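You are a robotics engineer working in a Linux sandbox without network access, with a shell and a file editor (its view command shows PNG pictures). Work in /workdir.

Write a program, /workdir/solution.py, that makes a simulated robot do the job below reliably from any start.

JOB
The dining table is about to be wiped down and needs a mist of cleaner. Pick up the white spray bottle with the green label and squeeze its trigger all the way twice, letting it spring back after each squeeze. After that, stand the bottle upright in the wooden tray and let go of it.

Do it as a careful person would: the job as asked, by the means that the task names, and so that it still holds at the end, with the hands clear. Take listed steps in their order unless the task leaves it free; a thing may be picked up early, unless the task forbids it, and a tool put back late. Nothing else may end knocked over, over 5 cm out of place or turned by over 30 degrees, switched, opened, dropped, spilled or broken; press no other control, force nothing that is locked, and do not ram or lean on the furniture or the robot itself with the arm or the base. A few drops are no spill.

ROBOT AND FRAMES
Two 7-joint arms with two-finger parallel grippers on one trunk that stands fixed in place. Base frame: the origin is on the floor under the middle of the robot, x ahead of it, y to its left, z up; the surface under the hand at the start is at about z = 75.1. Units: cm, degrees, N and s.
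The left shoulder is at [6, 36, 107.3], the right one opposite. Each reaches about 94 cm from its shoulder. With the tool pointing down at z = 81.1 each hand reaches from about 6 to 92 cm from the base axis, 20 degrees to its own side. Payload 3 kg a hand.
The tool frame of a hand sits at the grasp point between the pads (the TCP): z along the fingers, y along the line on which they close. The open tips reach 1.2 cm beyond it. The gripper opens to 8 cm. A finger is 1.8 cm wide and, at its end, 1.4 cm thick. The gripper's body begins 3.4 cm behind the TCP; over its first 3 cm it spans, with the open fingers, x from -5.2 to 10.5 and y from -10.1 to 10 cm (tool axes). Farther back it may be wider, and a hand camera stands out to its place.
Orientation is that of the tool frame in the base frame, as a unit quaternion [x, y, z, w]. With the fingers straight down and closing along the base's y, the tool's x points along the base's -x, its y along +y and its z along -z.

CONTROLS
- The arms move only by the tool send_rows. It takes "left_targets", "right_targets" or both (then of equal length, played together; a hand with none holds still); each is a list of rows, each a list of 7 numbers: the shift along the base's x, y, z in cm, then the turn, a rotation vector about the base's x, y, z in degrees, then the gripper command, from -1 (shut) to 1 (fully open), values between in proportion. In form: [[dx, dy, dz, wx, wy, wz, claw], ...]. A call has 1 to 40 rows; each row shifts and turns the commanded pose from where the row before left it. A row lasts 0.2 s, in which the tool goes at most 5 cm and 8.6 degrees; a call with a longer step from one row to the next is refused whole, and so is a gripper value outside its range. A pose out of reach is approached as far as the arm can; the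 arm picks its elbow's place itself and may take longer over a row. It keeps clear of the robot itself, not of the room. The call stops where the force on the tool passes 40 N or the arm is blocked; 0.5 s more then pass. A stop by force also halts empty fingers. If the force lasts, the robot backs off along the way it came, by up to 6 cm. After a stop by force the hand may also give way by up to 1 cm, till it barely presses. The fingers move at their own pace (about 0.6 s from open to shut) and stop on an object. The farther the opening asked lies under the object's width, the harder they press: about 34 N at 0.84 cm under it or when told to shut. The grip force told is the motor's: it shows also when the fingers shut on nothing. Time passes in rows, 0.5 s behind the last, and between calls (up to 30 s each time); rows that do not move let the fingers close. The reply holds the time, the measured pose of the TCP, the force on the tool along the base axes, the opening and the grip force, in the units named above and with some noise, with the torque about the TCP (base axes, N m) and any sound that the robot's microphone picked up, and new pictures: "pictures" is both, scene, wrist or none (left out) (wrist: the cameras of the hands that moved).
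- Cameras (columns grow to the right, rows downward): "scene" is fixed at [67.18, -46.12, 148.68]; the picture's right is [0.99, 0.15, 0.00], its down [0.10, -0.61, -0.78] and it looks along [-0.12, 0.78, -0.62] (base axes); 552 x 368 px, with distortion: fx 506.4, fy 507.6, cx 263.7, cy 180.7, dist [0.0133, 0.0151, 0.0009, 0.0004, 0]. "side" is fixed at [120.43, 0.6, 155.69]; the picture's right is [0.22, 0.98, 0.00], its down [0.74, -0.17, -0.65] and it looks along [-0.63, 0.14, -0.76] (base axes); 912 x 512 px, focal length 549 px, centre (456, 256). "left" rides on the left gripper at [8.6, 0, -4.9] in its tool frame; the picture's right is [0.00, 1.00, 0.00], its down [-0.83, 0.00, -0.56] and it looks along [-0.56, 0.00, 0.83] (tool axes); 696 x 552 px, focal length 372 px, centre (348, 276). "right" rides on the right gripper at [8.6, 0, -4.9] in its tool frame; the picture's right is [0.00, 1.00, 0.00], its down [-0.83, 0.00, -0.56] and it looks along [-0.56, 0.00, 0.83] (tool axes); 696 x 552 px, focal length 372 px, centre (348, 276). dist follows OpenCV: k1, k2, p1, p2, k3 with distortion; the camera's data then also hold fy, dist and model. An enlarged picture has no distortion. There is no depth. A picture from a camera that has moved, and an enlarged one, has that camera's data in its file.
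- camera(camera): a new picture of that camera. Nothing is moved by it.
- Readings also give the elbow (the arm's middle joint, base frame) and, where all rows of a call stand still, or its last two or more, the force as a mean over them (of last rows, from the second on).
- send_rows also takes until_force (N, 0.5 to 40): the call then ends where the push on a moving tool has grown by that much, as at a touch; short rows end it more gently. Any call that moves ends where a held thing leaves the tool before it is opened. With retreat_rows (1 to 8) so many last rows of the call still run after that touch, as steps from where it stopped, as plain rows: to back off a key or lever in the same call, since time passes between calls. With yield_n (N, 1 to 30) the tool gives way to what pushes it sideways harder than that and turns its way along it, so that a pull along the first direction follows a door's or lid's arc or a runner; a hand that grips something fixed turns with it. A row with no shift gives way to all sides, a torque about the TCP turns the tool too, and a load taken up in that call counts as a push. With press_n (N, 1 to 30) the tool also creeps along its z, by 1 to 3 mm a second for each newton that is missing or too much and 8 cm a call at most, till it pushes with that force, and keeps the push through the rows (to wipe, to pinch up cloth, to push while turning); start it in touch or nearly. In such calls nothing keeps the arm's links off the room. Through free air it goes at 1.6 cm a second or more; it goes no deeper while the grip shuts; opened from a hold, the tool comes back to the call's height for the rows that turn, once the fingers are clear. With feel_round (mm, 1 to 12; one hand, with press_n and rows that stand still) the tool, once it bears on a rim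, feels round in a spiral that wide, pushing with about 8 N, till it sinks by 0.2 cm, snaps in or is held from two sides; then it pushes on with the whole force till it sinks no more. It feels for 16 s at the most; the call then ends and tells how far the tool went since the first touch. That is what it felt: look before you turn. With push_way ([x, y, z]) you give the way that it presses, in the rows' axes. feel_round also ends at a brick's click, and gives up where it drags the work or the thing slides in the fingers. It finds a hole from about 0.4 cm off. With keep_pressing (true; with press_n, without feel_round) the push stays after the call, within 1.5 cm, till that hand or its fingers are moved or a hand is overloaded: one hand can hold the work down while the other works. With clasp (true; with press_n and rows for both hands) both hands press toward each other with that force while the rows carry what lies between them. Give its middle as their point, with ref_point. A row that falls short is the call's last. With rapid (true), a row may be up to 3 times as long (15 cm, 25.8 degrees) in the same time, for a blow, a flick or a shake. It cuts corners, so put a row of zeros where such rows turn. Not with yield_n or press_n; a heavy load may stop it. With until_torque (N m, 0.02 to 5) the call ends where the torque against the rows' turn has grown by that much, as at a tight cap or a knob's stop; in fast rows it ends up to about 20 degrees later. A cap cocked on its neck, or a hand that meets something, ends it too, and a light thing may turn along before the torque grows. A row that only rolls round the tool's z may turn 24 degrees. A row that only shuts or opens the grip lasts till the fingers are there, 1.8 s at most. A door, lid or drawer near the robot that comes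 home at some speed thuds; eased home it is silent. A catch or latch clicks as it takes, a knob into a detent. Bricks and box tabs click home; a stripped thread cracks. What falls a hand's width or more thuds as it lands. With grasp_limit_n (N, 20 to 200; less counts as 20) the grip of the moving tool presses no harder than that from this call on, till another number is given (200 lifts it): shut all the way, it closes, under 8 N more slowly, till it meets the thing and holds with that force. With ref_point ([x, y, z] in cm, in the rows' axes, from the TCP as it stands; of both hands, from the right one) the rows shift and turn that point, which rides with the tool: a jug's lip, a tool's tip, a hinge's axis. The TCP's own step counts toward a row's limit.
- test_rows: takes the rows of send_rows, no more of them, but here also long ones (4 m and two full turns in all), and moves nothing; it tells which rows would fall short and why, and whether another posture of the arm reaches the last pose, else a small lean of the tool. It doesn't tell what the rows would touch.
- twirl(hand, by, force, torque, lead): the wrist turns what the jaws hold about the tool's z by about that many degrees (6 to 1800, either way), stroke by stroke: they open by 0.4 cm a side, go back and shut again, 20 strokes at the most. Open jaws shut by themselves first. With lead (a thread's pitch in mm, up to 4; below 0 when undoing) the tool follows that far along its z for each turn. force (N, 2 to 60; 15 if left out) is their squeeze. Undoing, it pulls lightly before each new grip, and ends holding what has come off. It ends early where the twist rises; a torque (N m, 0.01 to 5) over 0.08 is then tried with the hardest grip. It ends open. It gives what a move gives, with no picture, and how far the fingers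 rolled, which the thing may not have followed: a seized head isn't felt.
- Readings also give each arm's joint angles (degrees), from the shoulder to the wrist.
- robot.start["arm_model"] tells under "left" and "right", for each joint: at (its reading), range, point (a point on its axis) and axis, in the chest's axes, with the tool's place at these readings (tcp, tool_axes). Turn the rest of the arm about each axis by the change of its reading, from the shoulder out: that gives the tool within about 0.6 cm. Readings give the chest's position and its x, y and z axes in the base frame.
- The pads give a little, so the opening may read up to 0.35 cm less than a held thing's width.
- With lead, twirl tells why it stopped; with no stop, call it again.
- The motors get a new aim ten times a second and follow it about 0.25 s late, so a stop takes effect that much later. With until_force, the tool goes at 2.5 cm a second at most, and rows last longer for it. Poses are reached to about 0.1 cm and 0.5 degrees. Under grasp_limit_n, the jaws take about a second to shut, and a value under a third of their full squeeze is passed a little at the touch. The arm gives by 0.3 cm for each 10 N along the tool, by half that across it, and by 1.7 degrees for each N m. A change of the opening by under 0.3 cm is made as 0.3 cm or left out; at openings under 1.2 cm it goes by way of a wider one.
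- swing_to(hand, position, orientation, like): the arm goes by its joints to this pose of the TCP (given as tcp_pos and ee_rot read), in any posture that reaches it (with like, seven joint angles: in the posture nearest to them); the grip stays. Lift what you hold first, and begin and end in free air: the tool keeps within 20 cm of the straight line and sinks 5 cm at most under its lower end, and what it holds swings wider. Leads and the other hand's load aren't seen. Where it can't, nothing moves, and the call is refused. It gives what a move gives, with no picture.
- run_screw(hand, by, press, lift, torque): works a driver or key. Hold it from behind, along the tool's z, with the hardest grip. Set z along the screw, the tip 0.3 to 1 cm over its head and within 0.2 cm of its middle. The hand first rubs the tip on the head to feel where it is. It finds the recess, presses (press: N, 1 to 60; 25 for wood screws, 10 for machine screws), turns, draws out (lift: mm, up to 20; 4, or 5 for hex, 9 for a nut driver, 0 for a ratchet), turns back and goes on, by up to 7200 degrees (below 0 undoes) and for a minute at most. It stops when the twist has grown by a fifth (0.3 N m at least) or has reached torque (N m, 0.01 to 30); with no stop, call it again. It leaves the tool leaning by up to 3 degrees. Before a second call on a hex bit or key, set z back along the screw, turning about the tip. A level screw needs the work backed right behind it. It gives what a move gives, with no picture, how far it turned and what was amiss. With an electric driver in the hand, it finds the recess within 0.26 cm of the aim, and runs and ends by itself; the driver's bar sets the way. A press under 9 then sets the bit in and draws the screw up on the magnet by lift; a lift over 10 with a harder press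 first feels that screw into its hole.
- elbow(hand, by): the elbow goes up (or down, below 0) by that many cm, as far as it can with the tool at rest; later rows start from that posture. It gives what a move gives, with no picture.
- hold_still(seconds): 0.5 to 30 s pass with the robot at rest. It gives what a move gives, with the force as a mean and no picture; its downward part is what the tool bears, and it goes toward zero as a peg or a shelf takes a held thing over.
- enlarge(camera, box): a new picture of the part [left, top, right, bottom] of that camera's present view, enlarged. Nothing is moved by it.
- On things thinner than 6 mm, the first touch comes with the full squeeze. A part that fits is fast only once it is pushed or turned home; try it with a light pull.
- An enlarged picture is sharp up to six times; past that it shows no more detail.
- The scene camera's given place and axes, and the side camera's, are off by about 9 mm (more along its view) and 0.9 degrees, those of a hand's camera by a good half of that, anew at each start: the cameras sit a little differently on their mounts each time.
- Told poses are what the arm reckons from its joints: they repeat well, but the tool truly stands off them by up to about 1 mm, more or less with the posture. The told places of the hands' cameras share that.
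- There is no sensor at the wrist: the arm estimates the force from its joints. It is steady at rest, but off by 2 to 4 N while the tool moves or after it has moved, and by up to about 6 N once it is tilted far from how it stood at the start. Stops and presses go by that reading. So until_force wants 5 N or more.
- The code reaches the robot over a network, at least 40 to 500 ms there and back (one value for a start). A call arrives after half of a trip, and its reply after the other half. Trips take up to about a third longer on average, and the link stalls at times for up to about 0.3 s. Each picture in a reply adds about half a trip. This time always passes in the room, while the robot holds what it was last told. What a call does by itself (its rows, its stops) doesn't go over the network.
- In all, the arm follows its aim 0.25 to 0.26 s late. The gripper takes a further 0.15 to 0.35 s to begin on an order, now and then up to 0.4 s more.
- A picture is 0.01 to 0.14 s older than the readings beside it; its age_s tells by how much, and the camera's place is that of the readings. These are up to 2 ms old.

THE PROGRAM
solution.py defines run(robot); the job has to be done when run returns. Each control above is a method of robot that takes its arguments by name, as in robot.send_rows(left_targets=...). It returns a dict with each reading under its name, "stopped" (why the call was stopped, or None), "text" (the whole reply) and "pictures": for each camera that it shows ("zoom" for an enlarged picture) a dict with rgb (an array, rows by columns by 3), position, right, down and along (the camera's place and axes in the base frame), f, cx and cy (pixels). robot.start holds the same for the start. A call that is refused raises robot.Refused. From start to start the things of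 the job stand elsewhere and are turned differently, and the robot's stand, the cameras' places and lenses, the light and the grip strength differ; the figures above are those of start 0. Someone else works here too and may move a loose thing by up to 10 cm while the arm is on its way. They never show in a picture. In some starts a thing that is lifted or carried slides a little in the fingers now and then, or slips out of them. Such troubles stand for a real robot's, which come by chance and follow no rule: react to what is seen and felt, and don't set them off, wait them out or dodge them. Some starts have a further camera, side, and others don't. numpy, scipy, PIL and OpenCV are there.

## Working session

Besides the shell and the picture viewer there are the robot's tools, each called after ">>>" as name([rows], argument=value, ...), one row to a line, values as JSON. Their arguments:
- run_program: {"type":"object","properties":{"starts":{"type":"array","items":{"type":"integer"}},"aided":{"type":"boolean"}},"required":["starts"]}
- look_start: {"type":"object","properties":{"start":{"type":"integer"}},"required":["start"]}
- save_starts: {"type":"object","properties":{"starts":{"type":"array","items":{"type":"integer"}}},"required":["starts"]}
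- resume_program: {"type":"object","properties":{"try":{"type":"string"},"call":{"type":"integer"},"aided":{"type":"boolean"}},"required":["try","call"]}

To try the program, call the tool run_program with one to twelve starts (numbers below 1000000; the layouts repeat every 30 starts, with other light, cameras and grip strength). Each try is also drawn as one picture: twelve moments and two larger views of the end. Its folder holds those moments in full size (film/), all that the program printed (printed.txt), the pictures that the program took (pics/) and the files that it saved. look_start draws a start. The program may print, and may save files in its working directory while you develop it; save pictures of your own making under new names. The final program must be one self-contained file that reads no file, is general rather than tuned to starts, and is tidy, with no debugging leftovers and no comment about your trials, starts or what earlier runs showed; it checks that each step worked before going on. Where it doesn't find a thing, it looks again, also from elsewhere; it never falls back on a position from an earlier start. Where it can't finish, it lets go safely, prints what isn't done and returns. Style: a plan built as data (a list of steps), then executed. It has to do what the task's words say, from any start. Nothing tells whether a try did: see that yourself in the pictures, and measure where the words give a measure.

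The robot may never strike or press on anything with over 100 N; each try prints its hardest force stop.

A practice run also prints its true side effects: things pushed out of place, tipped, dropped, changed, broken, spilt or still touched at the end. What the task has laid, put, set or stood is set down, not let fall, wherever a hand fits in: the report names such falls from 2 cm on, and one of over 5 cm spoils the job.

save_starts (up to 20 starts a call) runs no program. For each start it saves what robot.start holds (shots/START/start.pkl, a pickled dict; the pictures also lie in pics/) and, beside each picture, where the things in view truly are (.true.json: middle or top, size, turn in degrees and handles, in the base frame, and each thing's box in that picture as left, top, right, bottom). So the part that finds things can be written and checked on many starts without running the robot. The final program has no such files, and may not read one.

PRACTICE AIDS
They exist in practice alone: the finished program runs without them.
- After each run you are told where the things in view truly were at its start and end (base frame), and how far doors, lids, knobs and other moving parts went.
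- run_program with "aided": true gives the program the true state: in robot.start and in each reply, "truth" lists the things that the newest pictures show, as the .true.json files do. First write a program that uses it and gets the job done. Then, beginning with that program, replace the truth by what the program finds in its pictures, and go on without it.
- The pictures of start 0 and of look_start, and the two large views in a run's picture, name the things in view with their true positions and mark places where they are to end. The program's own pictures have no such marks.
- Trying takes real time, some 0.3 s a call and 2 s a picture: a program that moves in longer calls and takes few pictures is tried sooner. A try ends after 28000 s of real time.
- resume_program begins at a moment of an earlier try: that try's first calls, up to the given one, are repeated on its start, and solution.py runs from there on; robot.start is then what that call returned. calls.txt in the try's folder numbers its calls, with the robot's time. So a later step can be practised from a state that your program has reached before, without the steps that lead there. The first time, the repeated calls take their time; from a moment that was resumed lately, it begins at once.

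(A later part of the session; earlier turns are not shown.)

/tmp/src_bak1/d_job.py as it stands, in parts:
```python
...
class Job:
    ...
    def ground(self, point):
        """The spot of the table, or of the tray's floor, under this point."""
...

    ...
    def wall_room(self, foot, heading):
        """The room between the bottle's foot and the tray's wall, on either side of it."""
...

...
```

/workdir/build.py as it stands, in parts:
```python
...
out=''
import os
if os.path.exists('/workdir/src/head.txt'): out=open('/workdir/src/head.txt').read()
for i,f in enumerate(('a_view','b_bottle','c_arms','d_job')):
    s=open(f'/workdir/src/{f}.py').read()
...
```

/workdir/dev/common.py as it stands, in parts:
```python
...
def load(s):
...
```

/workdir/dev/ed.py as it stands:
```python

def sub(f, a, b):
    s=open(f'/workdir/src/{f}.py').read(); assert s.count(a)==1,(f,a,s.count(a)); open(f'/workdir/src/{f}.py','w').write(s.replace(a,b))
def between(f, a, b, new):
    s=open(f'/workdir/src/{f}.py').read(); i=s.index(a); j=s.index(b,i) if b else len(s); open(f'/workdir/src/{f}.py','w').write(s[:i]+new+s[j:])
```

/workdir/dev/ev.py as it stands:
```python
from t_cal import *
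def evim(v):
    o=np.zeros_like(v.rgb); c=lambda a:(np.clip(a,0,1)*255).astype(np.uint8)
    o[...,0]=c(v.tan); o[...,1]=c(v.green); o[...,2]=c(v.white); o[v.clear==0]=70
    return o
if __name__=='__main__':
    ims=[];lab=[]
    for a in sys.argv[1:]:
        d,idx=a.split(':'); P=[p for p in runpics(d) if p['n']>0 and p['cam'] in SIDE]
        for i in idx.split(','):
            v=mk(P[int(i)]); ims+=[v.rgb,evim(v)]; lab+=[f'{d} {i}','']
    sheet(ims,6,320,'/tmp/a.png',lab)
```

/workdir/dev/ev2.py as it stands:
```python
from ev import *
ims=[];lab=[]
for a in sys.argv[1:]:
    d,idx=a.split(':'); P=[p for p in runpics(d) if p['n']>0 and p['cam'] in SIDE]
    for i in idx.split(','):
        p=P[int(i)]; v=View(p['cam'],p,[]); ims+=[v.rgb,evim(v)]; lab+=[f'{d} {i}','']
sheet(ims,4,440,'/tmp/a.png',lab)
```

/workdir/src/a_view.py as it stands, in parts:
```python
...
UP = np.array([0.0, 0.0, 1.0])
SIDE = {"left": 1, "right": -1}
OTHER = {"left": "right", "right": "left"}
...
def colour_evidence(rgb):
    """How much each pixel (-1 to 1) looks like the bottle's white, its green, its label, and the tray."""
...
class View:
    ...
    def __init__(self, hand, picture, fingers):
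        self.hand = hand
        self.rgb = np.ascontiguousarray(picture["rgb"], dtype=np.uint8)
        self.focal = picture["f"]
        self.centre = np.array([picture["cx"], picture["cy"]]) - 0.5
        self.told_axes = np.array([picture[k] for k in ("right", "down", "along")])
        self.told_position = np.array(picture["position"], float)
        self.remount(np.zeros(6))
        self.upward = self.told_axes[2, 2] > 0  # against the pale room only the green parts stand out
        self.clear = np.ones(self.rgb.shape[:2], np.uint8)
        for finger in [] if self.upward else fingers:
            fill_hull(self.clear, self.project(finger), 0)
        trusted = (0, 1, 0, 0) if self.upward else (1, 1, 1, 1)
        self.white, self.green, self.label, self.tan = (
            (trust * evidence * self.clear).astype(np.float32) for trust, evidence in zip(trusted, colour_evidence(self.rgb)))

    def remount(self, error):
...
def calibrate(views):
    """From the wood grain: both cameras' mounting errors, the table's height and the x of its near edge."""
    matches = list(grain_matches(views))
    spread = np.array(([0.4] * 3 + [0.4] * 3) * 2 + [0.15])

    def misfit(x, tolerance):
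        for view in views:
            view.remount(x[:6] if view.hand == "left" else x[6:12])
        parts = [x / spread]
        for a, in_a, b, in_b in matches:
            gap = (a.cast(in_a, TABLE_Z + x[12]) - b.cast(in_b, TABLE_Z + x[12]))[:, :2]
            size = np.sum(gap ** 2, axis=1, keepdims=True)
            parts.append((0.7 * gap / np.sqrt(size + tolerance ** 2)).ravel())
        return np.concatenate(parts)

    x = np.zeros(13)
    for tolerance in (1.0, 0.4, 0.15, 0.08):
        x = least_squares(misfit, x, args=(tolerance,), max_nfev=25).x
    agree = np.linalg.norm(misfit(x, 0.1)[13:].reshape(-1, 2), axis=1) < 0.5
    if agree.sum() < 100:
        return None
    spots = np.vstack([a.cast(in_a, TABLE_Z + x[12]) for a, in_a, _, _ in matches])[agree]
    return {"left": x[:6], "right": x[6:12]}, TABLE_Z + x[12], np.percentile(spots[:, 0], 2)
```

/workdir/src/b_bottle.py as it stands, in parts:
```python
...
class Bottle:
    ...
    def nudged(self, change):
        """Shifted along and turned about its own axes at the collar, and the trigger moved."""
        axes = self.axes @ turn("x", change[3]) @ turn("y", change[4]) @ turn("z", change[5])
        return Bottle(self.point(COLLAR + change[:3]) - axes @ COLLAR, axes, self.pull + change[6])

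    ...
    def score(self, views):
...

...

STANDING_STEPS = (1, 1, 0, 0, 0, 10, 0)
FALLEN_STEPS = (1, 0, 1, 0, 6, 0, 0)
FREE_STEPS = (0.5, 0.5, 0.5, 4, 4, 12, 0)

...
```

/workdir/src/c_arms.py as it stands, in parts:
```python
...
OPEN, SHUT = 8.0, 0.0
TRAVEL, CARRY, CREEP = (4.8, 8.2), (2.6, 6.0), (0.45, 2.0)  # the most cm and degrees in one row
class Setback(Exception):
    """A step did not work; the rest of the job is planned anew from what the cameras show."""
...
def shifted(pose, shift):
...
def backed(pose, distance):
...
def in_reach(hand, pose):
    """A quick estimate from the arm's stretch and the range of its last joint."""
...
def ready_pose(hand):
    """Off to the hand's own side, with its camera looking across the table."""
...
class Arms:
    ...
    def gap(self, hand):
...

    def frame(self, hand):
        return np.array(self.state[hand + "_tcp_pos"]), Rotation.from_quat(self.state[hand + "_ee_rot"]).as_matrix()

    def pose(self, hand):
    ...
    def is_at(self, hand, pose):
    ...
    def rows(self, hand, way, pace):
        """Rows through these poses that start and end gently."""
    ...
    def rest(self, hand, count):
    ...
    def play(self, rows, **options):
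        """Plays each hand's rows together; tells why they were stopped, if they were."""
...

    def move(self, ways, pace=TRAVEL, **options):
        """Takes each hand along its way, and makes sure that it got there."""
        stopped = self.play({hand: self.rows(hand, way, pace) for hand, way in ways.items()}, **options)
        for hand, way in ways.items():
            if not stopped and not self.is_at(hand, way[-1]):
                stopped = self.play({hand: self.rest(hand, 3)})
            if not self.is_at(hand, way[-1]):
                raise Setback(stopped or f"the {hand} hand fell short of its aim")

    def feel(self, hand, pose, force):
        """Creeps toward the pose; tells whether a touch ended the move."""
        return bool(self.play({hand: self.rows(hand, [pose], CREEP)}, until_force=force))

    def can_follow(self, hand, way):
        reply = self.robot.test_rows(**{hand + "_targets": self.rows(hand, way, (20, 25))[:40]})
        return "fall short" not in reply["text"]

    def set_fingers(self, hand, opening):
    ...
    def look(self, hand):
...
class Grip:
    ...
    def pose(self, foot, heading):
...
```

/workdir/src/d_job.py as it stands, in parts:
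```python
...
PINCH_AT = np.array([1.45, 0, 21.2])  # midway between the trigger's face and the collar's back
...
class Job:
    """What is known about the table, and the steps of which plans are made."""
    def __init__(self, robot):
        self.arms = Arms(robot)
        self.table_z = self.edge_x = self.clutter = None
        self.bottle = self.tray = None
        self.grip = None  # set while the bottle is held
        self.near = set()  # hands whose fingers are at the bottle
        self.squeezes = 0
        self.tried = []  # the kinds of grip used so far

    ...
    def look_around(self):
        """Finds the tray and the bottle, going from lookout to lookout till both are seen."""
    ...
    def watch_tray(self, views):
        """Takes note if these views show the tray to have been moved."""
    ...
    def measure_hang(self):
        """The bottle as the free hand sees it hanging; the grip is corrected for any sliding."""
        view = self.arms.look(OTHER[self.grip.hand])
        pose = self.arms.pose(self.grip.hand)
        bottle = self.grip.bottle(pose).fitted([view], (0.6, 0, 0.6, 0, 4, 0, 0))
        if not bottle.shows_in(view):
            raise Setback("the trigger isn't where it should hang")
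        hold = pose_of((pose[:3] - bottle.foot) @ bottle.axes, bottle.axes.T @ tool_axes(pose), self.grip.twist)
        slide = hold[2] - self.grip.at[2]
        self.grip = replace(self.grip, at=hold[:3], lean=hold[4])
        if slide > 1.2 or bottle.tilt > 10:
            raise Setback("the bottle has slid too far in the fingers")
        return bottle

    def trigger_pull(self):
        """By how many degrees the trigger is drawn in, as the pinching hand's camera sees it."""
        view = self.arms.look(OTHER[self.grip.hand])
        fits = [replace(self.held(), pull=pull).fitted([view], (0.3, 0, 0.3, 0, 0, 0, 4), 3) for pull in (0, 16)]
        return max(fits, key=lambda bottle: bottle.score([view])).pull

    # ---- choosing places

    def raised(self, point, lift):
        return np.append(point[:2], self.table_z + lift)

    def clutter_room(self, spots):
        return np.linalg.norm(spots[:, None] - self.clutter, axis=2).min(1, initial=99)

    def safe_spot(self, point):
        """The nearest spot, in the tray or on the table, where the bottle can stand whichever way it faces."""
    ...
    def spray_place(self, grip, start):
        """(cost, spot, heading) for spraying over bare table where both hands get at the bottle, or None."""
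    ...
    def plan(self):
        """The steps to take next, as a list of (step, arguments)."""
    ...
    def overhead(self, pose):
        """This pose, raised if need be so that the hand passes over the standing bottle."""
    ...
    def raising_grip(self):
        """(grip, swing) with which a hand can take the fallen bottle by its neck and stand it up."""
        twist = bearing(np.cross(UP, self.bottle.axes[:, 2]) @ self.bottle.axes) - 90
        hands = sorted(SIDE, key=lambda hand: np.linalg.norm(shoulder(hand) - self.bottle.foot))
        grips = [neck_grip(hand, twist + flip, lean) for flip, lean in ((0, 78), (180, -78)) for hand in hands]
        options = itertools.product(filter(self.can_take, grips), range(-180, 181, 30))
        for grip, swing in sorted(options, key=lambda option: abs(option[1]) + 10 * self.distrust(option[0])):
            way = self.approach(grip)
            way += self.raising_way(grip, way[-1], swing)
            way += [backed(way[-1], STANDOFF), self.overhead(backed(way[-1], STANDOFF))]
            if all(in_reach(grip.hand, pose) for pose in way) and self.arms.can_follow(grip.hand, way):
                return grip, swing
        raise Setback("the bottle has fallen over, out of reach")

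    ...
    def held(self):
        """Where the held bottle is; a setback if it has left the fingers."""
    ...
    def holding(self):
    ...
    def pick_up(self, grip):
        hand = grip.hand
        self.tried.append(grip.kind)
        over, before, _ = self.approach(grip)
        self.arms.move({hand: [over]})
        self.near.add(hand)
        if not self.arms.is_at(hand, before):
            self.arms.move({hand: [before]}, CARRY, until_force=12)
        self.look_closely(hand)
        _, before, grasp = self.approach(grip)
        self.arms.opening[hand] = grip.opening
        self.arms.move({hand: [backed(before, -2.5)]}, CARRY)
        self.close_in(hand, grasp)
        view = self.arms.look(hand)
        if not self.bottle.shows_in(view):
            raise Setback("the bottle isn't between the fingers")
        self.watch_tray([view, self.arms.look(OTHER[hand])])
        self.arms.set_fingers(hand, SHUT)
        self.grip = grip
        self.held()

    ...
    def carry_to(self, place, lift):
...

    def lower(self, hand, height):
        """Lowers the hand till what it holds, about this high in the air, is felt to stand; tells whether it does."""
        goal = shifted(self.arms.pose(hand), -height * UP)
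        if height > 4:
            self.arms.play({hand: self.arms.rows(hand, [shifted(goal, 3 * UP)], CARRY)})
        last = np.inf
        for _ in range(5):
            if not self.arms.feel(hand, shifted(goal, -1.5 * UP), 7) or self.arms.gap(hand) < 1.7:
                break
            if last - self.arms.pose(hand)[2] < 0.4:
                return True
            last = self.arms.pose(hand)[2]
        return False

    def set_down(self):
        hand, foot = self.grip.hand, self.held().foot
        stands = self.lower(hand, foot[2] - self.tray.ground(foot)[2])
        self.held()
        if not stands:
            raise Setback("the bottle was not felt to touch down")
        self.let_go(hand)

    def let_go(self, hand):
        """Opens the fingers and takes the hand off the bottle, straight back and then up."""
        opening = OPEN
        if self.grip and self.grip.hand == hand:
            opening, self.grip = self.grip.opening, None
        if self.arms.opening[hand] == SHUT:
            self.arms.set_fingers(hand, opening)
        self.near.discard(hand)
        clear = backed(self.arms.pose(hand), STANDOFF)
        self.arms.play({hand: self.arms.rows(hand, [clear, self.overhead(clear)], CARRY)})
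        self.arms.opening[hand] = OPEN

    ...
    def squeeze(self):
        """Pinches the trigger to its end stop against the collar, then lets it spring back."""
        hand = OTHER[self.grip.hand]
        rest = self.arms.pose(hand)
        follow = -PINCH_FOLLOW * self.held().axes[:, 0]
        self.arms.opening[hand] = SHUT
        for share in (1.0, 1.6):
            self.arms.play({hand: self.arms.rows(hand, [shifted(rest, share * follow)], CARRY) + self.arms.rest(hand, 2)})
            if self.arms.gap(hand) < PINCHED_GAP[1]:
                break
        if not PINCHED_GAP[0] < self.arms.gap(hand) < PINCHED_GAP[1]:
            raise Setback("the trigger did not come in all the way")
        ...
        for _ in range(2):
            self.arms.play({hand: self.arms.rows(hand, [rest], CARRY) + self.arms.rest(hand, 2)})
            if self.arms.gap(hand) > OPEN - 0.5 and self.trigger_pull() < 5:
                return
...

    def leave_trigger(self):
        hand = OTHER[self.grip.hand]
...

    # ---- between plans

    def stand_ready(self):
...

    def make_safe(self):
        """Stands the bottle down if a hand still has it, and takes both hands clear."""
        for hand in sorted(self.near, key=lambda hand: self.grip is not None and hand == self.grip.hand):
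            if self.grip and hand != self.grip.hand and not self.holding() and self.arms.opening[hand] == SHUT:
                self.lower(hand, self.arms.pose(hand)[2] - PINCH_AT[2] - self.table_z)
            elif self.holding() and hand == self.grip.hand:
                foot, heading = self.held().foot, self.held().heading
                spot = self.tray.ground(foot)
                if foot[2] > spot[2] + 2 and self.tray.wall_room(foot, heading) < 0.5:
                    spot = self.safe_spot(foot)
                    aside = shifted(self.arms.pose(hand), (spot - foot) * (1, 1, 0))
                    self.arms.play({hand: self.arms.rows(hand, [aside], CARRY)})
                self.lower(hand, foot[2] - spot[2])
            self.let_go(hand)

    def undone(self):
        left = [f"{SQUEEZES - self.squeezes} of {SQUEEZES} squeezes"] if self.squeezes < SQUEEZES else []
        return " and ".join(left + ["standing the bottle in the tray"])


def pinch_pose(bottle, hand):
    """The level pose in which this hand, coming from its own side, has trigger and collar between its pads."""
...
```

```bash
cd /workdir; ./lg 008_start12 | cut -c1-190 | sed -n '/> carry/,/> look_around/p' | head -50; echo; grep -B8 -A8 SETBACK runs/008_start14/log.txt | grep -v PIC| cut -c1-220;  ./lg 008_start9 | cut -c1-190 | sed -n '/> carry/,/> leave/p' | grep -v PIC | head -16
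```

```text
> carry ([72,-8,75.1],0,6.5)
   35.3 l[72,-8,106.9] n14 F [-1,0,-6] [-0,3,-0] gap 2.39 7.99 g 39 0  B[72.2,-8,95] h0 t0
> reach_for_trigger ()
   38.8 r[73.5,-15.6,102.8] n14 F [-1,1,-6] [-0,3,2] gap 2.39 7.99 g 39 0  B[72.2,-7.9,95] h0 t0
> measure_hang ()
   PIC right  B[72.2,-7.9,95] h0 t0 T[68.1,26] -90
   shows 1 [0,0.61,0] Bottle(mid [71.95,-7.9,95.02] h0.4 t0.8)
< measure_hang Bottle(mid [71.95,-7.9,95.02] h0.4 t0.8) Grip(left [-0.16,0,25.37] tw0 lean15.8)
   40.7 r[73.6,-11.6,102.6] n4 F [-1,1,-6] [-1,4,2] gap 2.39 7.99 g 39 0  B[72.2,-7.9,95] h0 t0
   43.4 r[73.5,-8,102.7] n10 F [-1,0,-6] [1,2,2] gap 2.39 7.99 g 40 0  B[72.2,-8,95] h0 t0
> squeeze ()
   45.1 r[73,-8.1,102.7] n5 F [-2,0,-5] [1,3,1] gap 2.39 5.29 g 39 38  B[72.3,-8,95] h0 t0 trig 20.0 heard: click
> trigger_pull ()
   PIC right  B[72.3,-8,95] h0 t0 trig 20.0 T[68.1,26] -90
< trigger_pull -10.0 
   47.4 r[73.4,-8,102.7] n5 F [-1,-0,-6] [-0,4,1] gap 2.39 7.99 g 38 0  B[72.3,-8,95] h0 t0
> trigger_pull ()
   PIC right  B[72.3,-8,95] h0 t0 T[68.1,26] -90
< trigger_pull 12.7 
   49.6 r[73.5,-8.1,102.7] n5 F [-1,-0,-6] [-0,4,0] gap 2.39 7.99 g 39 0  B[72.3,-8,95] h0 t0
> trigger_pull ()
   PIC right  B[72.3,-8,95] h0 t0 T[68.1,26] -90
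< trigger_pull 14.8 
< SETBACK squeeze the trigger was not seen to spring back
> make_safe ()
   53.1 r[73.1,-15.3,116.9] n11 F [18,-1,22] [-20,4,-27] gap 2.39 8.01 g 39 0  B[72.1,-8.4,96.7] h2 t5
   54.2 l[72.4,-7.9,108.5] n5 F [5,-4,-8] [-7,2,1] gap 2.39 7.99 g 39 1  B[72.1,-8.3,96.5] h2 t3 stops so far: 1,the hardest at 45 N STOP 3 (right hand): the force on the tool passed its lim
   55.7 l[72.5,-7.5,108.3] n24 F [1,0,-4] [-2,4,-2] gap 2.39 7.99 g 39 0  B[72.1,-7.7,96.3] h2 t3 stops so far: 1,the hardest at 45 N STOP 4 (left hand): force
   57.3 l[72.5,-7.5,107.9] n23 F [1,1,-5] [-0,3,-2] gap 2.39 7.99 g 39 0  B[72.2,-7.7,95.9] h2 t3 stops so far: 1,the hardest at 45 N STOP 4 (left hand): force
   58.7 l[72.5,-7.6,107.8] n22 F [0,0,-5] [-1,2,-1] gap 2.39 7.99 g 39 0  B[72.1,-7.6,95.8] h3 t3 stops so far: 1,the hardest at 45 N STOP 4 (left hand): force
   60.0 l[72.4,-7.6,108] n1 F [-1,-0,3] [-1,2,0] gap 7.99 7.99 g 0 0  B[43.9,-3.6,78.4] h143 t124 stops so far: 1,the hardest at 45 N
   61.7 l[70.9,-7.6,115.1] n5 F [0,-1,0] [-0,3,1] gap 7.99 7.99 g 0 0  B[41.1,-1.9,5.3] h173 t91 heard: thud,thud stops so far: 1,the hardest at 45 N
> look_around ()

> watch_tray ((left, right))
< watch_tray None (Tray([74.8, 33.2] 97), 89)
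   31.2 send_ l[73.8, -7.3, 100.5] n1 q[26, 45, 12, 65, -16, 57, -151] F [1.0, 2.0, 4.0] [4.0, -0.0, 1.0] gap 2.4 8.01 g 42 0  B[73.7, -7.2, 88.6] h168 t0 trig -0.0
< pick_up None Bottle(mid [73.94, -7.2, 88.58] h167.8 t0.0)
> carry ([66.0, 0.0, 75.1], 0, 6.5)
   36.8 send_ l[68.8, -2.6, 104.4] n37 q[37, 59, -9, 30, -1, 104, -37] F [1.0, -1.0, -8.0] [3.0, 0.0, 2.0] gap 2.4 8.01 g 42 0  B[68.9, -2.7, 92.5] h-68 t0 trig -0.0 left hand out of reach, approached as far as the arm c
   38.2 send_ l[68.8, -2.6, 104.4] n3 q[37, 59, -9, 29, -1, 104, -37] F [1.0, -1.0, -7.0] [3.0, 0.0, 2.0] gap 2.4 8.01 g 42 0  B[68.9, -2.8, 92.5] h-68 t0 trig -0.0
< SETBACK carry the left hand fell short of its aim
> make_safe ()
   41.4 send_ l[68.7, -2.6, 100.5] n15 q[39, 53, -11, 46, 0, 94, -36] F [3.0, -1.0, -6.0] [2.0, 1.0, 1.0] gap 2.4 8.01 g 42 0  B[68.8, -2.7, 88.6] h-68 t0 trig -0.0 stopped in row 13 (left hand): the force on the tool ch
   42.8 send_ l[68.7, -2.6, 100.5] n6 q[39, 53, -11, 46, 0, 94, -36] F [2.0, -1.0, -6.0] [3.0, 1.0, 0.0] gap 2.4 8.01 g 42 0  B[68.8, -2.7, 88.6] h-68 t0 trig -0.0 stopped in row 4 (left hand): the force on the tool chan
   44.3 send_ l[68.7, -2.5, 100.4] n1 q[39, 54, -11, 45, 0, 94, -36] F [0.0, -1.0, -2.0] [4.0, 1.0, 2.0] gap 7.96 8.01 g 0 0  B[68.8, -2.7, 88.6] h-68 t0 trig -0.0
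   45.6 send_ l[68.9, -3.1, 102.9] n6 q[37, 63, -11, 24, 1, 105, -37] F [1.0, -0.0, 0.0] [2.0, 0.0, 1.0] gap 7.96 8.01 g 0 0  B[68.8, -2.7, 88.6] h-68 t0 trig -0.0 left hand out of reach, approached as far as the arm can
> look_around ()
   48.9 send_ l[55.9, 32.0, 132.0] n12 q[27, 6, -24, 72, 1, 117, -7] r[56.0, -14.0, 132.0] n12 q[11, 17, 16, 57, 0, 121, 17] F [-0.0, -2.0, 1.0] [3.0, 1.0, 3.0] gap 7.96 8.01 g 0 0  B[68.8, -2.7, 88.6] h-68 t0 trig -0.0
> carry ([70,-4,74.9],0,6.5)
   35.1 l[70.1,-4,106.3] n19 F [0,-1,-6] [-1,-0,-1] gap 2.42 8.01 g 33 0  B[69.7,-4,95] h0 t1
> reach_for_trigger ()
   38.7 r[71.6,-11.7,102.4] n14 F [2,-1,-8] [-2,-2,3] gap 2.42 8.01 g 33 0  B[69.7,-4,95] h0 t1
> measure_hang ()
   shows 1 [0,0.76,0] Bottle(mid [69.7,-3.94,94.8] h-0.1 t1.6)
< measure_hang Bottle(mid [69.7,-3.94,94.8] h-0.1 t1.6) Grip(left [0.11,-0,25.01] tw0 lean1.3)
   40.6 r[71.4,-7.6,102.5] n4 F [2,-0,-8] [-2,-2,2] gap 2.42 8.01 g 33 0  B[69.7,-4,95] h0 t1
   43.4 r[71.3,-4.1,102.4] n10 F [2,-1,-8] [-2,-2,3] gap 2.42 8.01 g 34 0  B[69.7,-4,95] h0 t1
> squeeze ()
   45.6 r[70.8,-4.1,102.4] n5 F [4,1,-7] [-5,-2,3] gap 2.42 5.08 g 33 33  B[70.5,-4,95.1] h0 t2 trig 20.0 heard: click
> trigger_pull ()
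< trigger_pull 17.8 
   47.9 r[71.4,-4.2,102.5] n5 F [0,-2,-8] [-2,-2,2] gap 2.42 7.98 g 33 0  B[70.3,-4,95] h0 t2
> trigger_pull ()
< trigger_pull -4.0 
```

View /workdir/runs/008_start12/film.png

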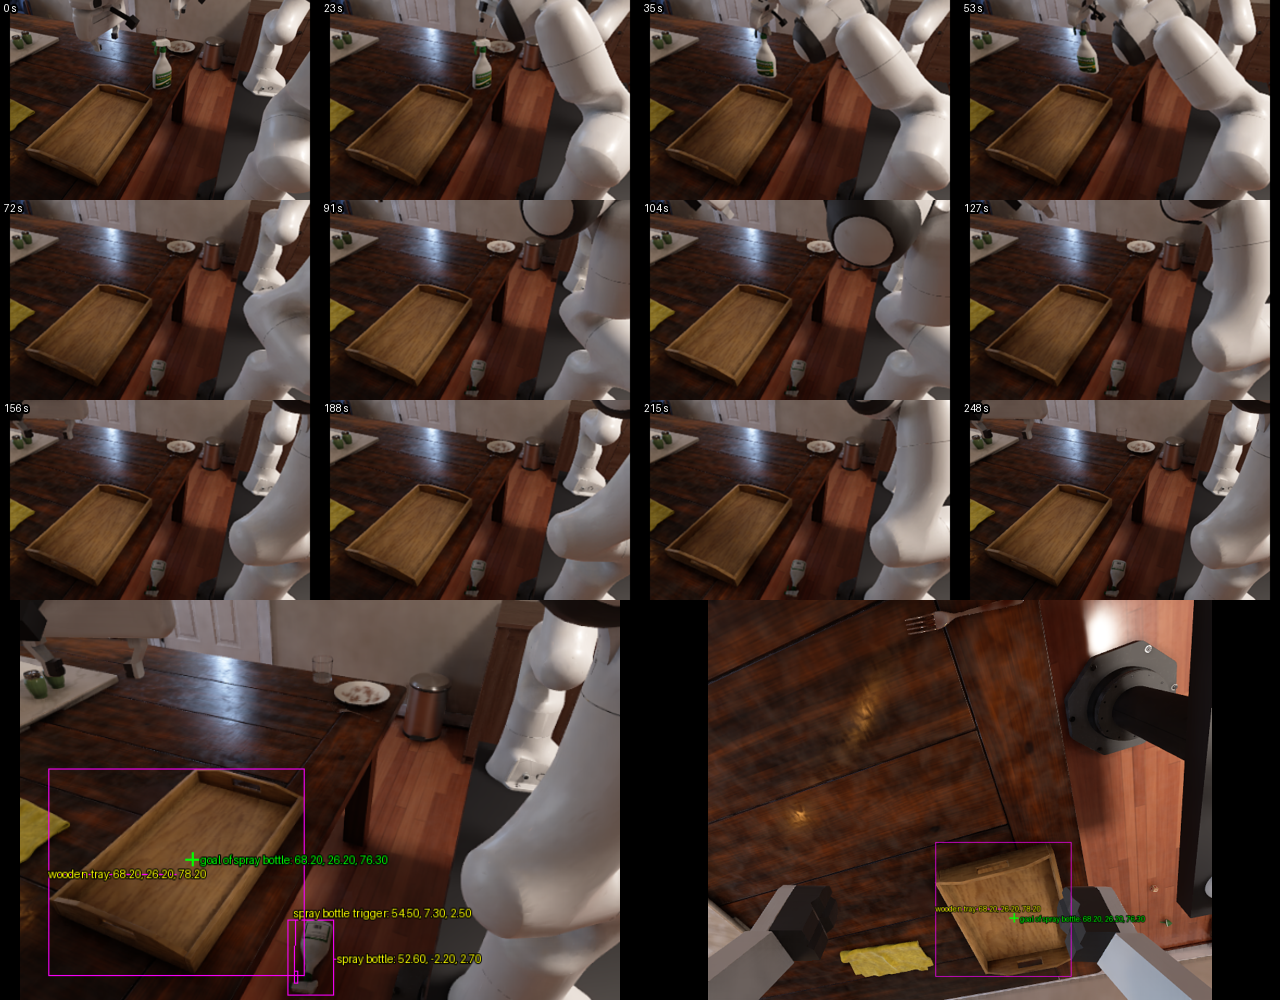

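```bash
cd /workdir/dev; sed -i 's/sheet(ims,4,440/sheet(ims,6,290/' ev2.py; python3 ev2.py 008_start12:9,10,11 008_start19:11 008_start9:11 008_start16:11
```

```text
(no output)
```

View /tmp/a.png

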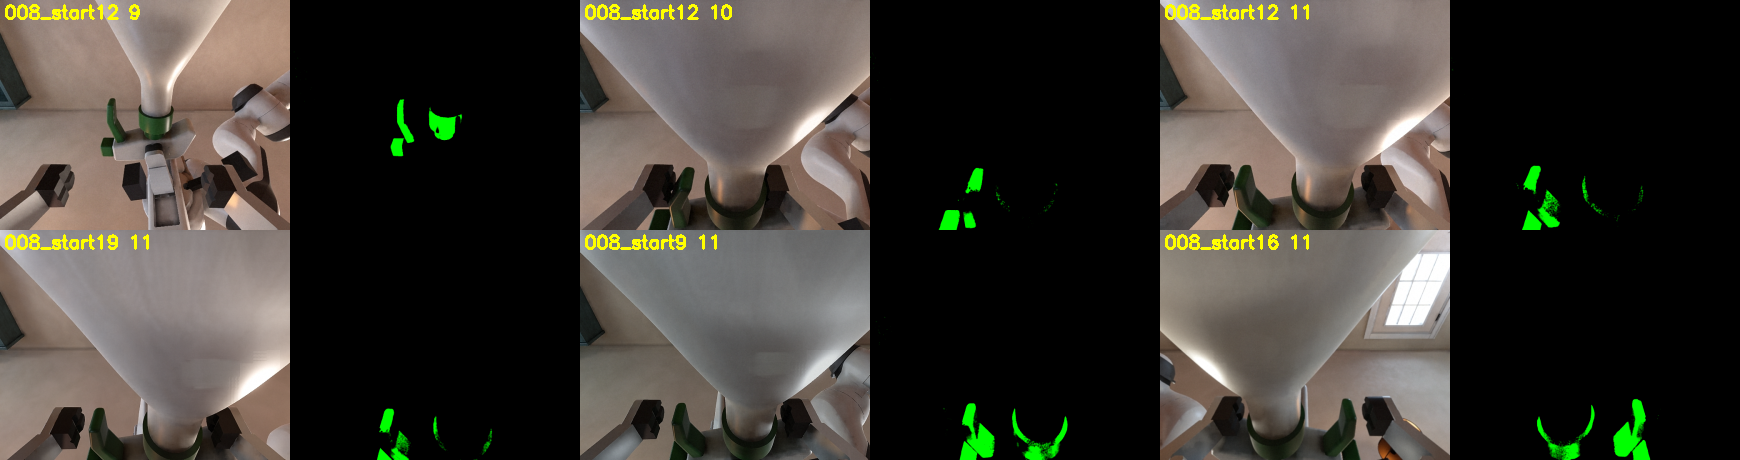

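```bash
cd /workdir; python3 - <<'E'
import sys,re; sys.path.insert(0,'dev')
from ed import *
between('d_job','        fits = [replace(self.held()','    # ---- choosing','''        bottle = self.held()
        return max(range(-8, 30, 2), key=lambda pull: replace(bottle, pull=pull).score([view]))

''')
sub('b_bottle','''"""Shifted along and turned about its own axes at the collar, and the trigger moved."""''','''"""Shifted along and turned about its own axes at the collar."""''')
sub('b_bottle',', axes, self.pull + change[6])',', axes)')
sub('b_bottle','''STANDING_STEPS = (1, 1, 0, 0, 0, 10, 0)
FALLEN_STEPS = (1, 0, 1, 0, 6, 0, 0)
FREE_STEPS = (0.5, 0.5, 0.5, 4, 4, 12, 0)''','''# First steps of a fit: cm along and degrees about the bottle's axes.
STANDING_STEPS = (1, 1, 0, 0, 0, 10)
FALLEN_STEPS = (1, 0, 1, 0, 6, 0)
HANGING_STEPS = (0.6, 0, 0.6, 0, 4, 0)
FREE_STEPS = (0.5, 0.5, 0.5, 4, 4, 12)''')
sub('d_job','(0.6, 0, 0.6, 0, 4, 0, 0))','HANGING_STEPS)')
sub('a_view','''        trusted = (0, 1, 0, 0) if self.upward else (1, 1, 1, 1)
        self.white, self.green, self.label, self.tan = (
            (trust * evidence * self.clear).astype(np.float32) for trust, evidence in zip(trusted, colour_evidence(self.rgb)))
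''','''        if self.upward:
            balanced = self.rgb * (self.rgb.mean() / self.rgb.mean((0, 1)))
            classes = (0, colour_evidence(balanced)[1], 0, 0)
        else:
            classes = colour_evidence(self.rgb)
        self.white, self.green, self.label, self.tan = ((self.clear * c).astype(np.float32) for c in classes)
''')
sub('a_view','* 2 + [0.15])','* 2 + [0.5])')
sub('a_view','''        x = least_squares(misfit, x, args=(tolerance,), max_nfev=25).x
''','''        x = least_squares(misfit, x, args=(tolerance,), max_nfev=25).x
        if tolerance < 0.2 and abs(x[12]) < 0.6:
            spread[12] = 0.02  # the stated height is borne out, and is more exact than this estimate
''')
sub('c_arms','''        reply = self.robot.test_rows(''','''        if not all(in_reach(hand, pose) for a, b in zip(way, way[1:]) for pose in np.linspace(a, b, 12)):
            return False
        reply = self.robot.test_rows(''')
sub('d_job','if all(in_reach(grip.hand, pose) for pose in way) and self.arms.can_follow(grip.hand, way):','if self.arms.can_follow(grip.hand, way):')
sub('c_arms','''    def frame(self, hand):''','''    def load(self, hand):
        return -self.state[hand + "_force"][2]

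    def frame(self, hand):''')
sub('c_arms','''    def move(self, ways''','''    def head_for(self, hand, way, pace, rests=0):
        """Takes the hand along this way as far as it gets."""
        self.play({hand: self.rows(hand, way, pace) + self.rest(hand, rests)})

    def move(self, ways''')
between('d_job','    def lower(self','    def set_down','''    def lower(self, hand, height):
        """Lowers the hand till the surface, about this far under the bottle, takes its weight; tells whether it does."""
        goal = shifted(self.arms.pose(hand), -height * UP)
        self.arms.head_for(hand, [shifted(goal, min(height, 2.5) * UP)], CARRY, 2)
        hanging = self.arms.load(hand)
        for _ in range(5):
            self.arms.feel(hand, shifted(goal, -1.5 * UP), 7)
            self.arms.head_for(hand, [shifted(self.arms.pose(hand), -0.3 * UP)], CREEP, 2)
            if self.arms.load(hand) < hanging - 5.5 or self.arms.gap(hand) < 1.7:
                return True
        return False

''')
sub('d_job','self.arms.play({hand: self.arms.rows(hand, [clear, self.overhead(clear)], CARRY)})','self.arms.head_for(hand, [clear, self.overhead(clear)], CARRY)')
sub('d_job','self.arms.play({hand: self.arms.rows(hand, [shifted(rest, share * follow)], CARRY) + self.arms.rest(hand, 2)})','self.arms.head_for(hand, [shifted(rest, share * follow)], CARRY, 2)')
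sub('d_job','self.arms.play({hand: self.arms.rows(hand, [rest], CARRY) + self.arms.rest(hand, 2)})','self.arms.head_for(hand, [rest], CARRY, 2)')
sub('d_job','self.trigger_pull() < 5:','self.trigger_pull() < 10:')
between('d_job','    def let_go(self','        self.near.discard(hand)','''    def let_go(self, hand):
        """Opens the fingers and takes the hand off the bottle, straight back and then up."""
        if self.grip:
            self.arms.set_fingers(hand, self.grip.opening)
            self.grip = None
''')
between('d_job','    def make_safe(self','    def undone','''    def make_safe(self):
        """Stands the bottle down if a hand still has it, and takes both hands clear."""
        if self.grip:
            helper = OTHER[self.grip.hand]
            if self.arms.opening[helper] == SHUT and not self.holding():
                self.lower(helper, self.arms.pose(helper)[2] - PINCH_AT[2] - self.table_z)
            self.arms.set_fingers(helper, OPEN)
            if self.arms.pose(helper)[4] > 45:
                self.arms.head_for(helper, self.retreat(helper), TRAVEL)
        if self.holding():
            hand, bottle = self.grip.hand, self.held()
            self.watch_tray([self.arms.look(side) for side in SIDE])
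            spot = self.tray.ground(bottle.foot)
            if bottle.foot[2] > spot[2] + 2 and self.tray.wall_room(bottle.foot, bottle.heading) < 0.5:
                spot = self.safe_spot(bottle.foot)
                self.arms.head_for(hand, [shifted(self.arms.pose(hand), (spot - bottle.foot) * (1, 1, 0))], CARRY)
            self.lower(hand, bottle.foot[2] - spot[2])
        if self.taker:
            self.let_go()

''')
sub('d_job','''        self.near = set()  # hands whose fingers are at the bottle
''','')
sub('d_job','''        self.grip = None  # set while the bottle is held
''','''        self.taker = None  # the hand that is at the bottle to take it
        self.grip = None  # set once that hand has shut
''')
sub('d_job','''        self.arms.move({hand: [over]})
        self.near.add(hand)''','''        self.arms.move({hand: [over]})
        self.taker = hand''')
sub('d_job','''        self.near.add(hand)
''','')
between('d_job','    def leave_trigger','    # ---- between','''    def retreat(self, hand):
        return [backed(self.arms.pose(hand), 13), ready_pose(hand)]

    def leave_trigger(self):
        hand = OTHER[self.grip.hand]
        self.arms.move({hand: self.retreat(hand)})
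        self.held()

''')
sub('d_job','''    def let_go(self, hand):
        """Opens the fingers and takes the hand off the bottle, straight back and then up."""
        if self.grip:
            self.arms.set_fingers(hand, self.grip.opening)
            self.grip = None
        self.near.discard(hand)
''','''    def let_go(self):
        """Opens the fingers and takes the hand off the bottle, straight back and then up."""
        hand = self.taker
        if self.grip:
            self.arms.set_fingers(hand, self.grip.opening)
        self.taker = self.grip = None
''')
sub('d_job','self.let_go(hand)','self.let_go()')
# one hand per move
between('c_arms','    def move(self','    def feel(','''    def move(self, hand, way, pace=TRAVEL, **options):
        """Takes the hand along this way, and makes sure that it got there."""
        stopped = self.play({hand: self.rows(hand, way, pace)}, **options)
        if not stopped and not self.is_at(hand, way[-1]):
            stopped = self.play({hand: self.rest(hand, 3)})
        if not self.is_at(hand, way[-1]):
            raise Setback(stopped or f"the {hand} hand fell short of its aim")

''')
s=open('src/d_job.py').read(); s=re.sub(r'arms\.move\(\{hand: (.*)\}',r'arms.move(hand, \1',s); open('src/d_job.py','w').write(s)
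open('src/z_drop.py','w').write('''

def _run(robot):
    job = Job(robot); out = []
    heights = [4.5, 5.0, 5.5, 6.0, 6.5, 7.0, 8.0, 9.0]
    for _ in range(12):
        try:
            job.look_around(); job.stand_ready(); plan = job.plan()
            if plan[1][0] != job.aim:
                out.append(plan[1][0].__name__)
                for step, a in plan: step(*a)
                continue
            if not heights: break
            job.pick_up(*plan[0][1]); h = heights.pop(0)
            job.carry_to(job.spray_place(job.grip, job.held().foot), h)
            b = job.held().foot
            job.let_go()
            t = [t for t in job.arms.state["truth"] if t["name"] == "spray bottle"][0]
            out.append((h, t["tilt"], round(float(np.linalg.norm(t["centre"][:2] - b[:2])), 1)))
            if t["centre"][2] < 50: break
        except Setback as e:
            out.append(str(e)[-25:]); job.make_safe()
    print(out)
''')
E
python3 build.py z_dev z_drop
```

```text
(no output)
```

>>> run_program(starts=[12,8,9], aided=true)

```text
start 12: the program ran to its end; ended at 259 s after 149 calls; force stops 0; side effects: spray tipped; spray was dropped, not set down; picture: runs/009_start12/film.png
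truly, at the start (base frame, cm): spray bottle middle [54.3, -13.8, 88.6], turned -128.0 degrees; spray bottle trigger middle [56.5, -10.9, 97.6], turned to -0.0 degrees (shut 0.0, open 20.0); wooden tray middle [68.1, 26.0, 78.2], turned -90.0 degrees
truly, at the end (base frame, cm): spray bottle middle [92.4, -8.0, 80.4], turned -180.0 degrees; spray bottle trigger middle [101.5, -8.0, 76.9], turned to -0.0 degrees (shut 0.0, open 20.0); wooden tray middle [68.1, 26.0, 78.2], turned -90.0 degrees
truly, parts that move: spray bottle trigger turns from 0 (shut) to 20 (open) degrees: -0 at the start, -0 to -0 on the way, -0 at the end
[(4.5, 0, 0.4), "ttle isn't in the fingers", "isn't between the fingers", "isn't between the fingers", "isn't between the fingers", (5.5, 0, 0.2), (6.0, 0, 0.3), (6.5, 89, 20.3), 'fallen over, out of reach', 'fallen over, out of reach', 'fallen over, out of reach', 'fallen over, out of reach']

start 8: the program ran to its end; ended at 138 s after 65 calls; force stops 0; side effects: spray tipped; spray was dropped, not set down; picture: runs/009_start8/film.png
truly, at the start (base frame, cm): spray bottle middle [61.3, -13.2, 88.6], turned 175.0 degrees; spray bottle trigger middle [65.0, -13.6, 97.6], turned to -0.0 degrees (shut 0.0, open 20.0); wooden tray middle [60.6, 36.2, 78.2], turned 101.0 degrees
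truly, at the end (base frame, cm): spray bottle middle [87.9, -7.5, 77.9], turned -105.0 degrees; spray bottle trigger middle [97.6, -6.3, 77.9], turned to -0.0 degrees (shut 0.0, open 20.0); wooden tray middle [60.6, 36.2, 78.2], turned 101.0 degrees
truly, parts that move: spray bottle trigger turns from 0 (shut) to 20 (open) degrees: -0 at the start, -0 to -0 on the way, -0 at the end
[(4.5, 91, 22.0), 'fallen over, out of reach', 'fallen over, out of reach', 'fallen over, out of reach', 'fallen over, out of reach', 'fallen over, out of reach', 'fallen over, out of reach', 'fallen over, out of reach', 'fallen over, out of reach', 'fallen over, out of reach', 'fallen over, out of reach', 'fallen over, out of reach']

start 9: the program ran to its end; ended at 382 s after 176 calls; force stops 0; side effects: none; picture: runs/009_start9/film.png
truly, at the start (base frame, cm): spray bottle middle [59.8, -5.0, 88.6], turned 98.0 degrees; spray bottle trigger middle [60.4, -8.6, 97.6], turned to -0.0 degrees (shut 0.0, open 20.0); wooden tray middle [74.8, 30.5, 78.2], turned 104.0 degrees
truly, at the end (base frame, cm): spray bottle middle [61.2, -13.4, 88.6], turned 148.0 degrees; spray bottle trigger middle [64.3, -15.3, 97.6], turned to -0.0 degrees (shut 0.0, open 20.0); wooden tray middle [74.8, 30.5, 78.2], turned 104.0 degrees
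truly, parts that move: spray bottle trigger turns from 0 (shut) to 20 (open) degrees: -0 at the start, -0 to -0 on the way, -0 at the end
[(4.5, 0, 0.5), (5.0, 1, 0.4), (5.5, 0, 1.1), (6.0, 91, 21.6), 'g', 'e is now the measured one', 'g', ' longer where it was seen', 'g', 'e is now the measured one', 'g', "isn't between the fingers", "isn't between the fingers", "isn't between the fingers", "isn't between the fingers"]
```

```bash
cd /workdir; ./lg 009_start9 | grep -v -e PIC -e watch_tray -e '> look' -e 'l\[48' -e 'l\[47.9' -e 'l\[56' -e 'l\[55.9' | cut -c1-170 | awk '/t9[0-9]/{f=1} f' | head -64
```

```text
   match 0.61 Bottle(mid [77.81,-1.41,84.55] h173.8 t95.4)
< look_around None (Bottle(mid [69.19,-4.18,88.58] h-1.0 t0.0),Tray([74.6,31.1] 104),75.1,45.7,590)
   TEST left_targets every row is in reach
> pick_up (Grip(left [0,0,25.33] tw0 lean15.0))
   78.3 l[67.4,-4.3,109.6] n16 F [-1,2,2] [0,1,-1] gap 7.98 8.01 g 0 0  B[69.4,-4.1,88.6] h-1 t0
   79.8 l[67.3,-4.1,107.7] n3 F [-1,1,1] [2,0,-1] gap 7.98 8.01 g 0 0  B[69.4,-4.1,88.6] h-1 t0
   shows 0 [1,-0.72,0.9] Bottle(mid [68.42,-3.91,88.58] h-1.6 t0.0)
   81.6 l[67.1,-3.9,105.2] n3 F [1,1,-0] [2,1,-1] gap 7.98 8.01 g 0 0  B[69.4,-4.1,88.6] h-1 t0
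   85.1 l[68.4,-3.9,100.5] n14 F [0,-1,0] [2,1,-1] gap 7.98 8.01 g 0 0  B[69.4,-4.1,88.6] h-1 t0
   shows 0 [0.78,-1,0.95] Bottle(mid [68.42,-3.91,88.58] h-1.6 t0.0)
   87.8 l[68.4,-4,100.5] n1 F [-0,-2,-0] [2,1,-1] gap 2.42 8.01 g 33 0  B[69.4,-4,88.6] h-2 t0
< pick_up None Bottle(mid [68.42,-3.91,88.58] h-1.6 t0.0)
> carry ([72,-4,75.1],0,5.5)
   89.8 l[72,-3.9,105.8] n6 F [1,-1,-8] [0,0,-1] gap 2.42 8.01 g 33 0  B[73,-3.9,93.9] h0 t0
   91.5 l[72,-3.9,105.9] n1 F [0,0,-0] [0,-0,-1] gap 8.01 8.01 g 0 0  B[73,-4.2,88.6] h0 t1
   93.2 l[70.1,-4,113.1] n5 F [0,0,-1] [0,-1,-1] gap 8.01 8.01 g 0 0  B[73,-3.9,88.6] h0 t0
   match 0.77 Bottle(mid [72.82,-4.02,88.58] h0.1 t0.0)
   match 0.77 Bottle(mid [72.82,-4.02,88.58] h0.1 t0.0)
   match -0.17 Bottle(mid [80.84,-1.07,81.77] h-124.0 t99.9)
< look_around None (Bottle(mid [72.82,-4.02,88.58] h0.1 t0.0),Tray([74.6,31.1] 104),75.1,45.7,590)
   TEST left_targets every row is in reach
> pick_up (Grip(left [0,0,25.33] tw0 lean15.0))
   107.1 l[70.9,-4,109.9] n16 F [-0,1,2] [0,-1,0] gap 8.01 8.01 g 0 0  B[73,-3.9,88.6] h0 t0
   108.7 l[70.9,-4.1,107.6] n3 F [1,-0,1] [-0,-0,1] gap 8.01 8.01 g 0 0  B[73,-3.9,88.6] h0 t0
   shows 0 [1,-0.51,0.92] Bottle(mid [72.02,-3.76,88.58] h-0.5 t0.0)
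   110.5 l[70.7,-3.7,105.3] n3 F [-0,-1,1] [-0,-2,-0] gap 8.01 8.01 g 0 0  B[73,-3.9,88.6] h0 t0
   114.2 l[72.1,-3.8,100.4] n14 F [2,-2,1] [1,-0,0] gap 8.01 8.01 g 0 0  B[73,-3.9,88.6] h0 t0
   shows 0 [0.67,-1,0.96] Bottle(mid [72.02,-3.76,88.58] h-0.5 t0.0)
   116.7 l[72.1,-3.9,100.4] n1 F [2,-2,1] [1,-0,0] gap 2.42 8.01 g 33 0  B[73,-3.9,88.6] h-1 t0
< pick_up None Bottle(mid [72.02,-3.76,88.58] h-0.5 t0.0)
> carry ([74,-4,75.1],0,6.0)
   118.7 l[73.9,-3.9,106.4] n6 F [0,-0,-7] [-0,0,-1] gap 2.42 8.01 g 32 0  B[74.8,-3.9,94.6] h0 t1
   120.2 l[73.9,-4,106.5] n1 F [-0,-1,1] [-0,0,-2] gap 8.01 8.01 g 0 0  B[52.9,-9.5,81.2] h-75 t88
   122.0 l[72,-4,113.7] n5 F [2,-1,-1] [-1,-1,-1] gap 8.01 8.01 g 0 0  B[54.2,-12.9,77.9] h-90 t91
   match 0.08 Bottle(mid [54.69,-13.4,88.58] h-21.8 t0.0)
   match 0.83 Bottle(mid [53.85,-12.88,77.98] h-90.8 t90.0)
   match 0.83 Bottle(mid [53.85,-12.88,77.98] h-90.8 t90.0)
< look_around None (Bottle(mid [53.85,-12.88,77.98] h-90.8 t90.0),Tray([74.8,31.2] 105),75.1,45.7,590)
   TEST right_targets every row is in reach
> pick_up (Grip(right [0,0,19.3] tw-90 lean78.0))
   135.6 r[46.5,-12.7,109.4] n17 F [1,-1,1] [1,-1,-0] gap 8.01 8.01 g 0 0  B[54.2,-12.9,77.9] h-90 t91
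   145.9 r[46.5,-12.7,85.3] n12 F [-0,-3,0] [2,-1,1] gap 8.01 8.01 g 0 0  B[54.2,-12.9,77.9] h-90 t91
   shows 0 [0.66,0.71,0] Bottle(mid [54.41,-12.43,77.98] h-89.6 t90.0)
   147.9 r[47.6,-12.5,82.9] n4 F [-0,-2,0] [0,0,-1] gap 8.01 4.41 g 0 0  B[54.2,-12.9,77.9] h-90 t91
   151.4 r[48.6,-12.5,77.9] n14 F [-0,-2,0] [0,-1,0] gap 8.01 4.41 g 0 0  B[54.2,-13,77.8] h-90 t91
   shows 0 [0.7,-0.12,0] Bottle(mid [54.41,-12.43,77.98] h-89.6 t90.0)
   153.5 r[48.6,-12.5,78] n1 F [-0,-2,1] [1,1,0] gap 8.01 3.01 g 0 33  B[54.2,-12.9,77.8] h-92 t91
< pick_up None Bottle(mid [54.41,-12.43,77.98] h-89.6 t90.0)
> stand_up (-60)
   155.2 r[47.3,-12.5,84.7] n24 F [0,-2,1] [0,-1,-1] gap 8.01 0.0 g 0 26  B[53.7,-12.8,77.9] h-92 t91 STOP 5 (right hand): the held thing left the tool; the commanded pos
< SETBACK stand_up STOP 5 (right hand): the held thing left the tool; the commanded pose is now the measured one
> make_safe ()
   157.6 r[47.3,-12.5,84.7] n1 F [0,-2,1] [1,-1,-1] gap 8.01 4.41 g 0 0  B[53.7,-12.8,77.9] h-92 t91
   160.8 r[48.5,-12.5,109.2] n12 F [-0,-2,1] [1,-2,-1] gap 8.01 4.41 g 0 0  B[53.7,-12.8,77.9] h-92 t91
   match 0.08 Bottle(mid [53.71,-12.71,88.58] h12.6 t0.0)
   match 0.83 Bottle(mid [53.4,-12.81,77.98] h-92.2 t90.0)
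   match 0.83 Bottle(mid [53.4,-12.81,77.98] h-92.2 t90.0)
< look_around None (Bottle(mid [53.4,-12.81,77.98] h-92.2 t90.0),Tray([74.7,31.2] 104),75.1,45.7,590)
   TEST right_targets every row is in reach
> pick_up (Grip(right [0,0,19.3] tw-90 lean78.0))
   175.9 r[46.1,-12.5,109.5] n17 F [0,-0,2] [1,-1,-1] gap 8.01 8.01 g 0 0  B[53.7,-12.8,77.9] h-92 t91
   186.3 r[46.1,-12.4,85.3] n12 F [-1,0,2] [0,-0,-0] gap 8.01 8.01 g 0 0  B[53.7,-12.8,77.9] h-92 t91
   shows 0 [0.55,0.68,0] Bottle(mid [53.88,-12.39,77.98] h-91.2 t90.0)
< SETBACK pick_up the bottle is no longer where it was seen
```

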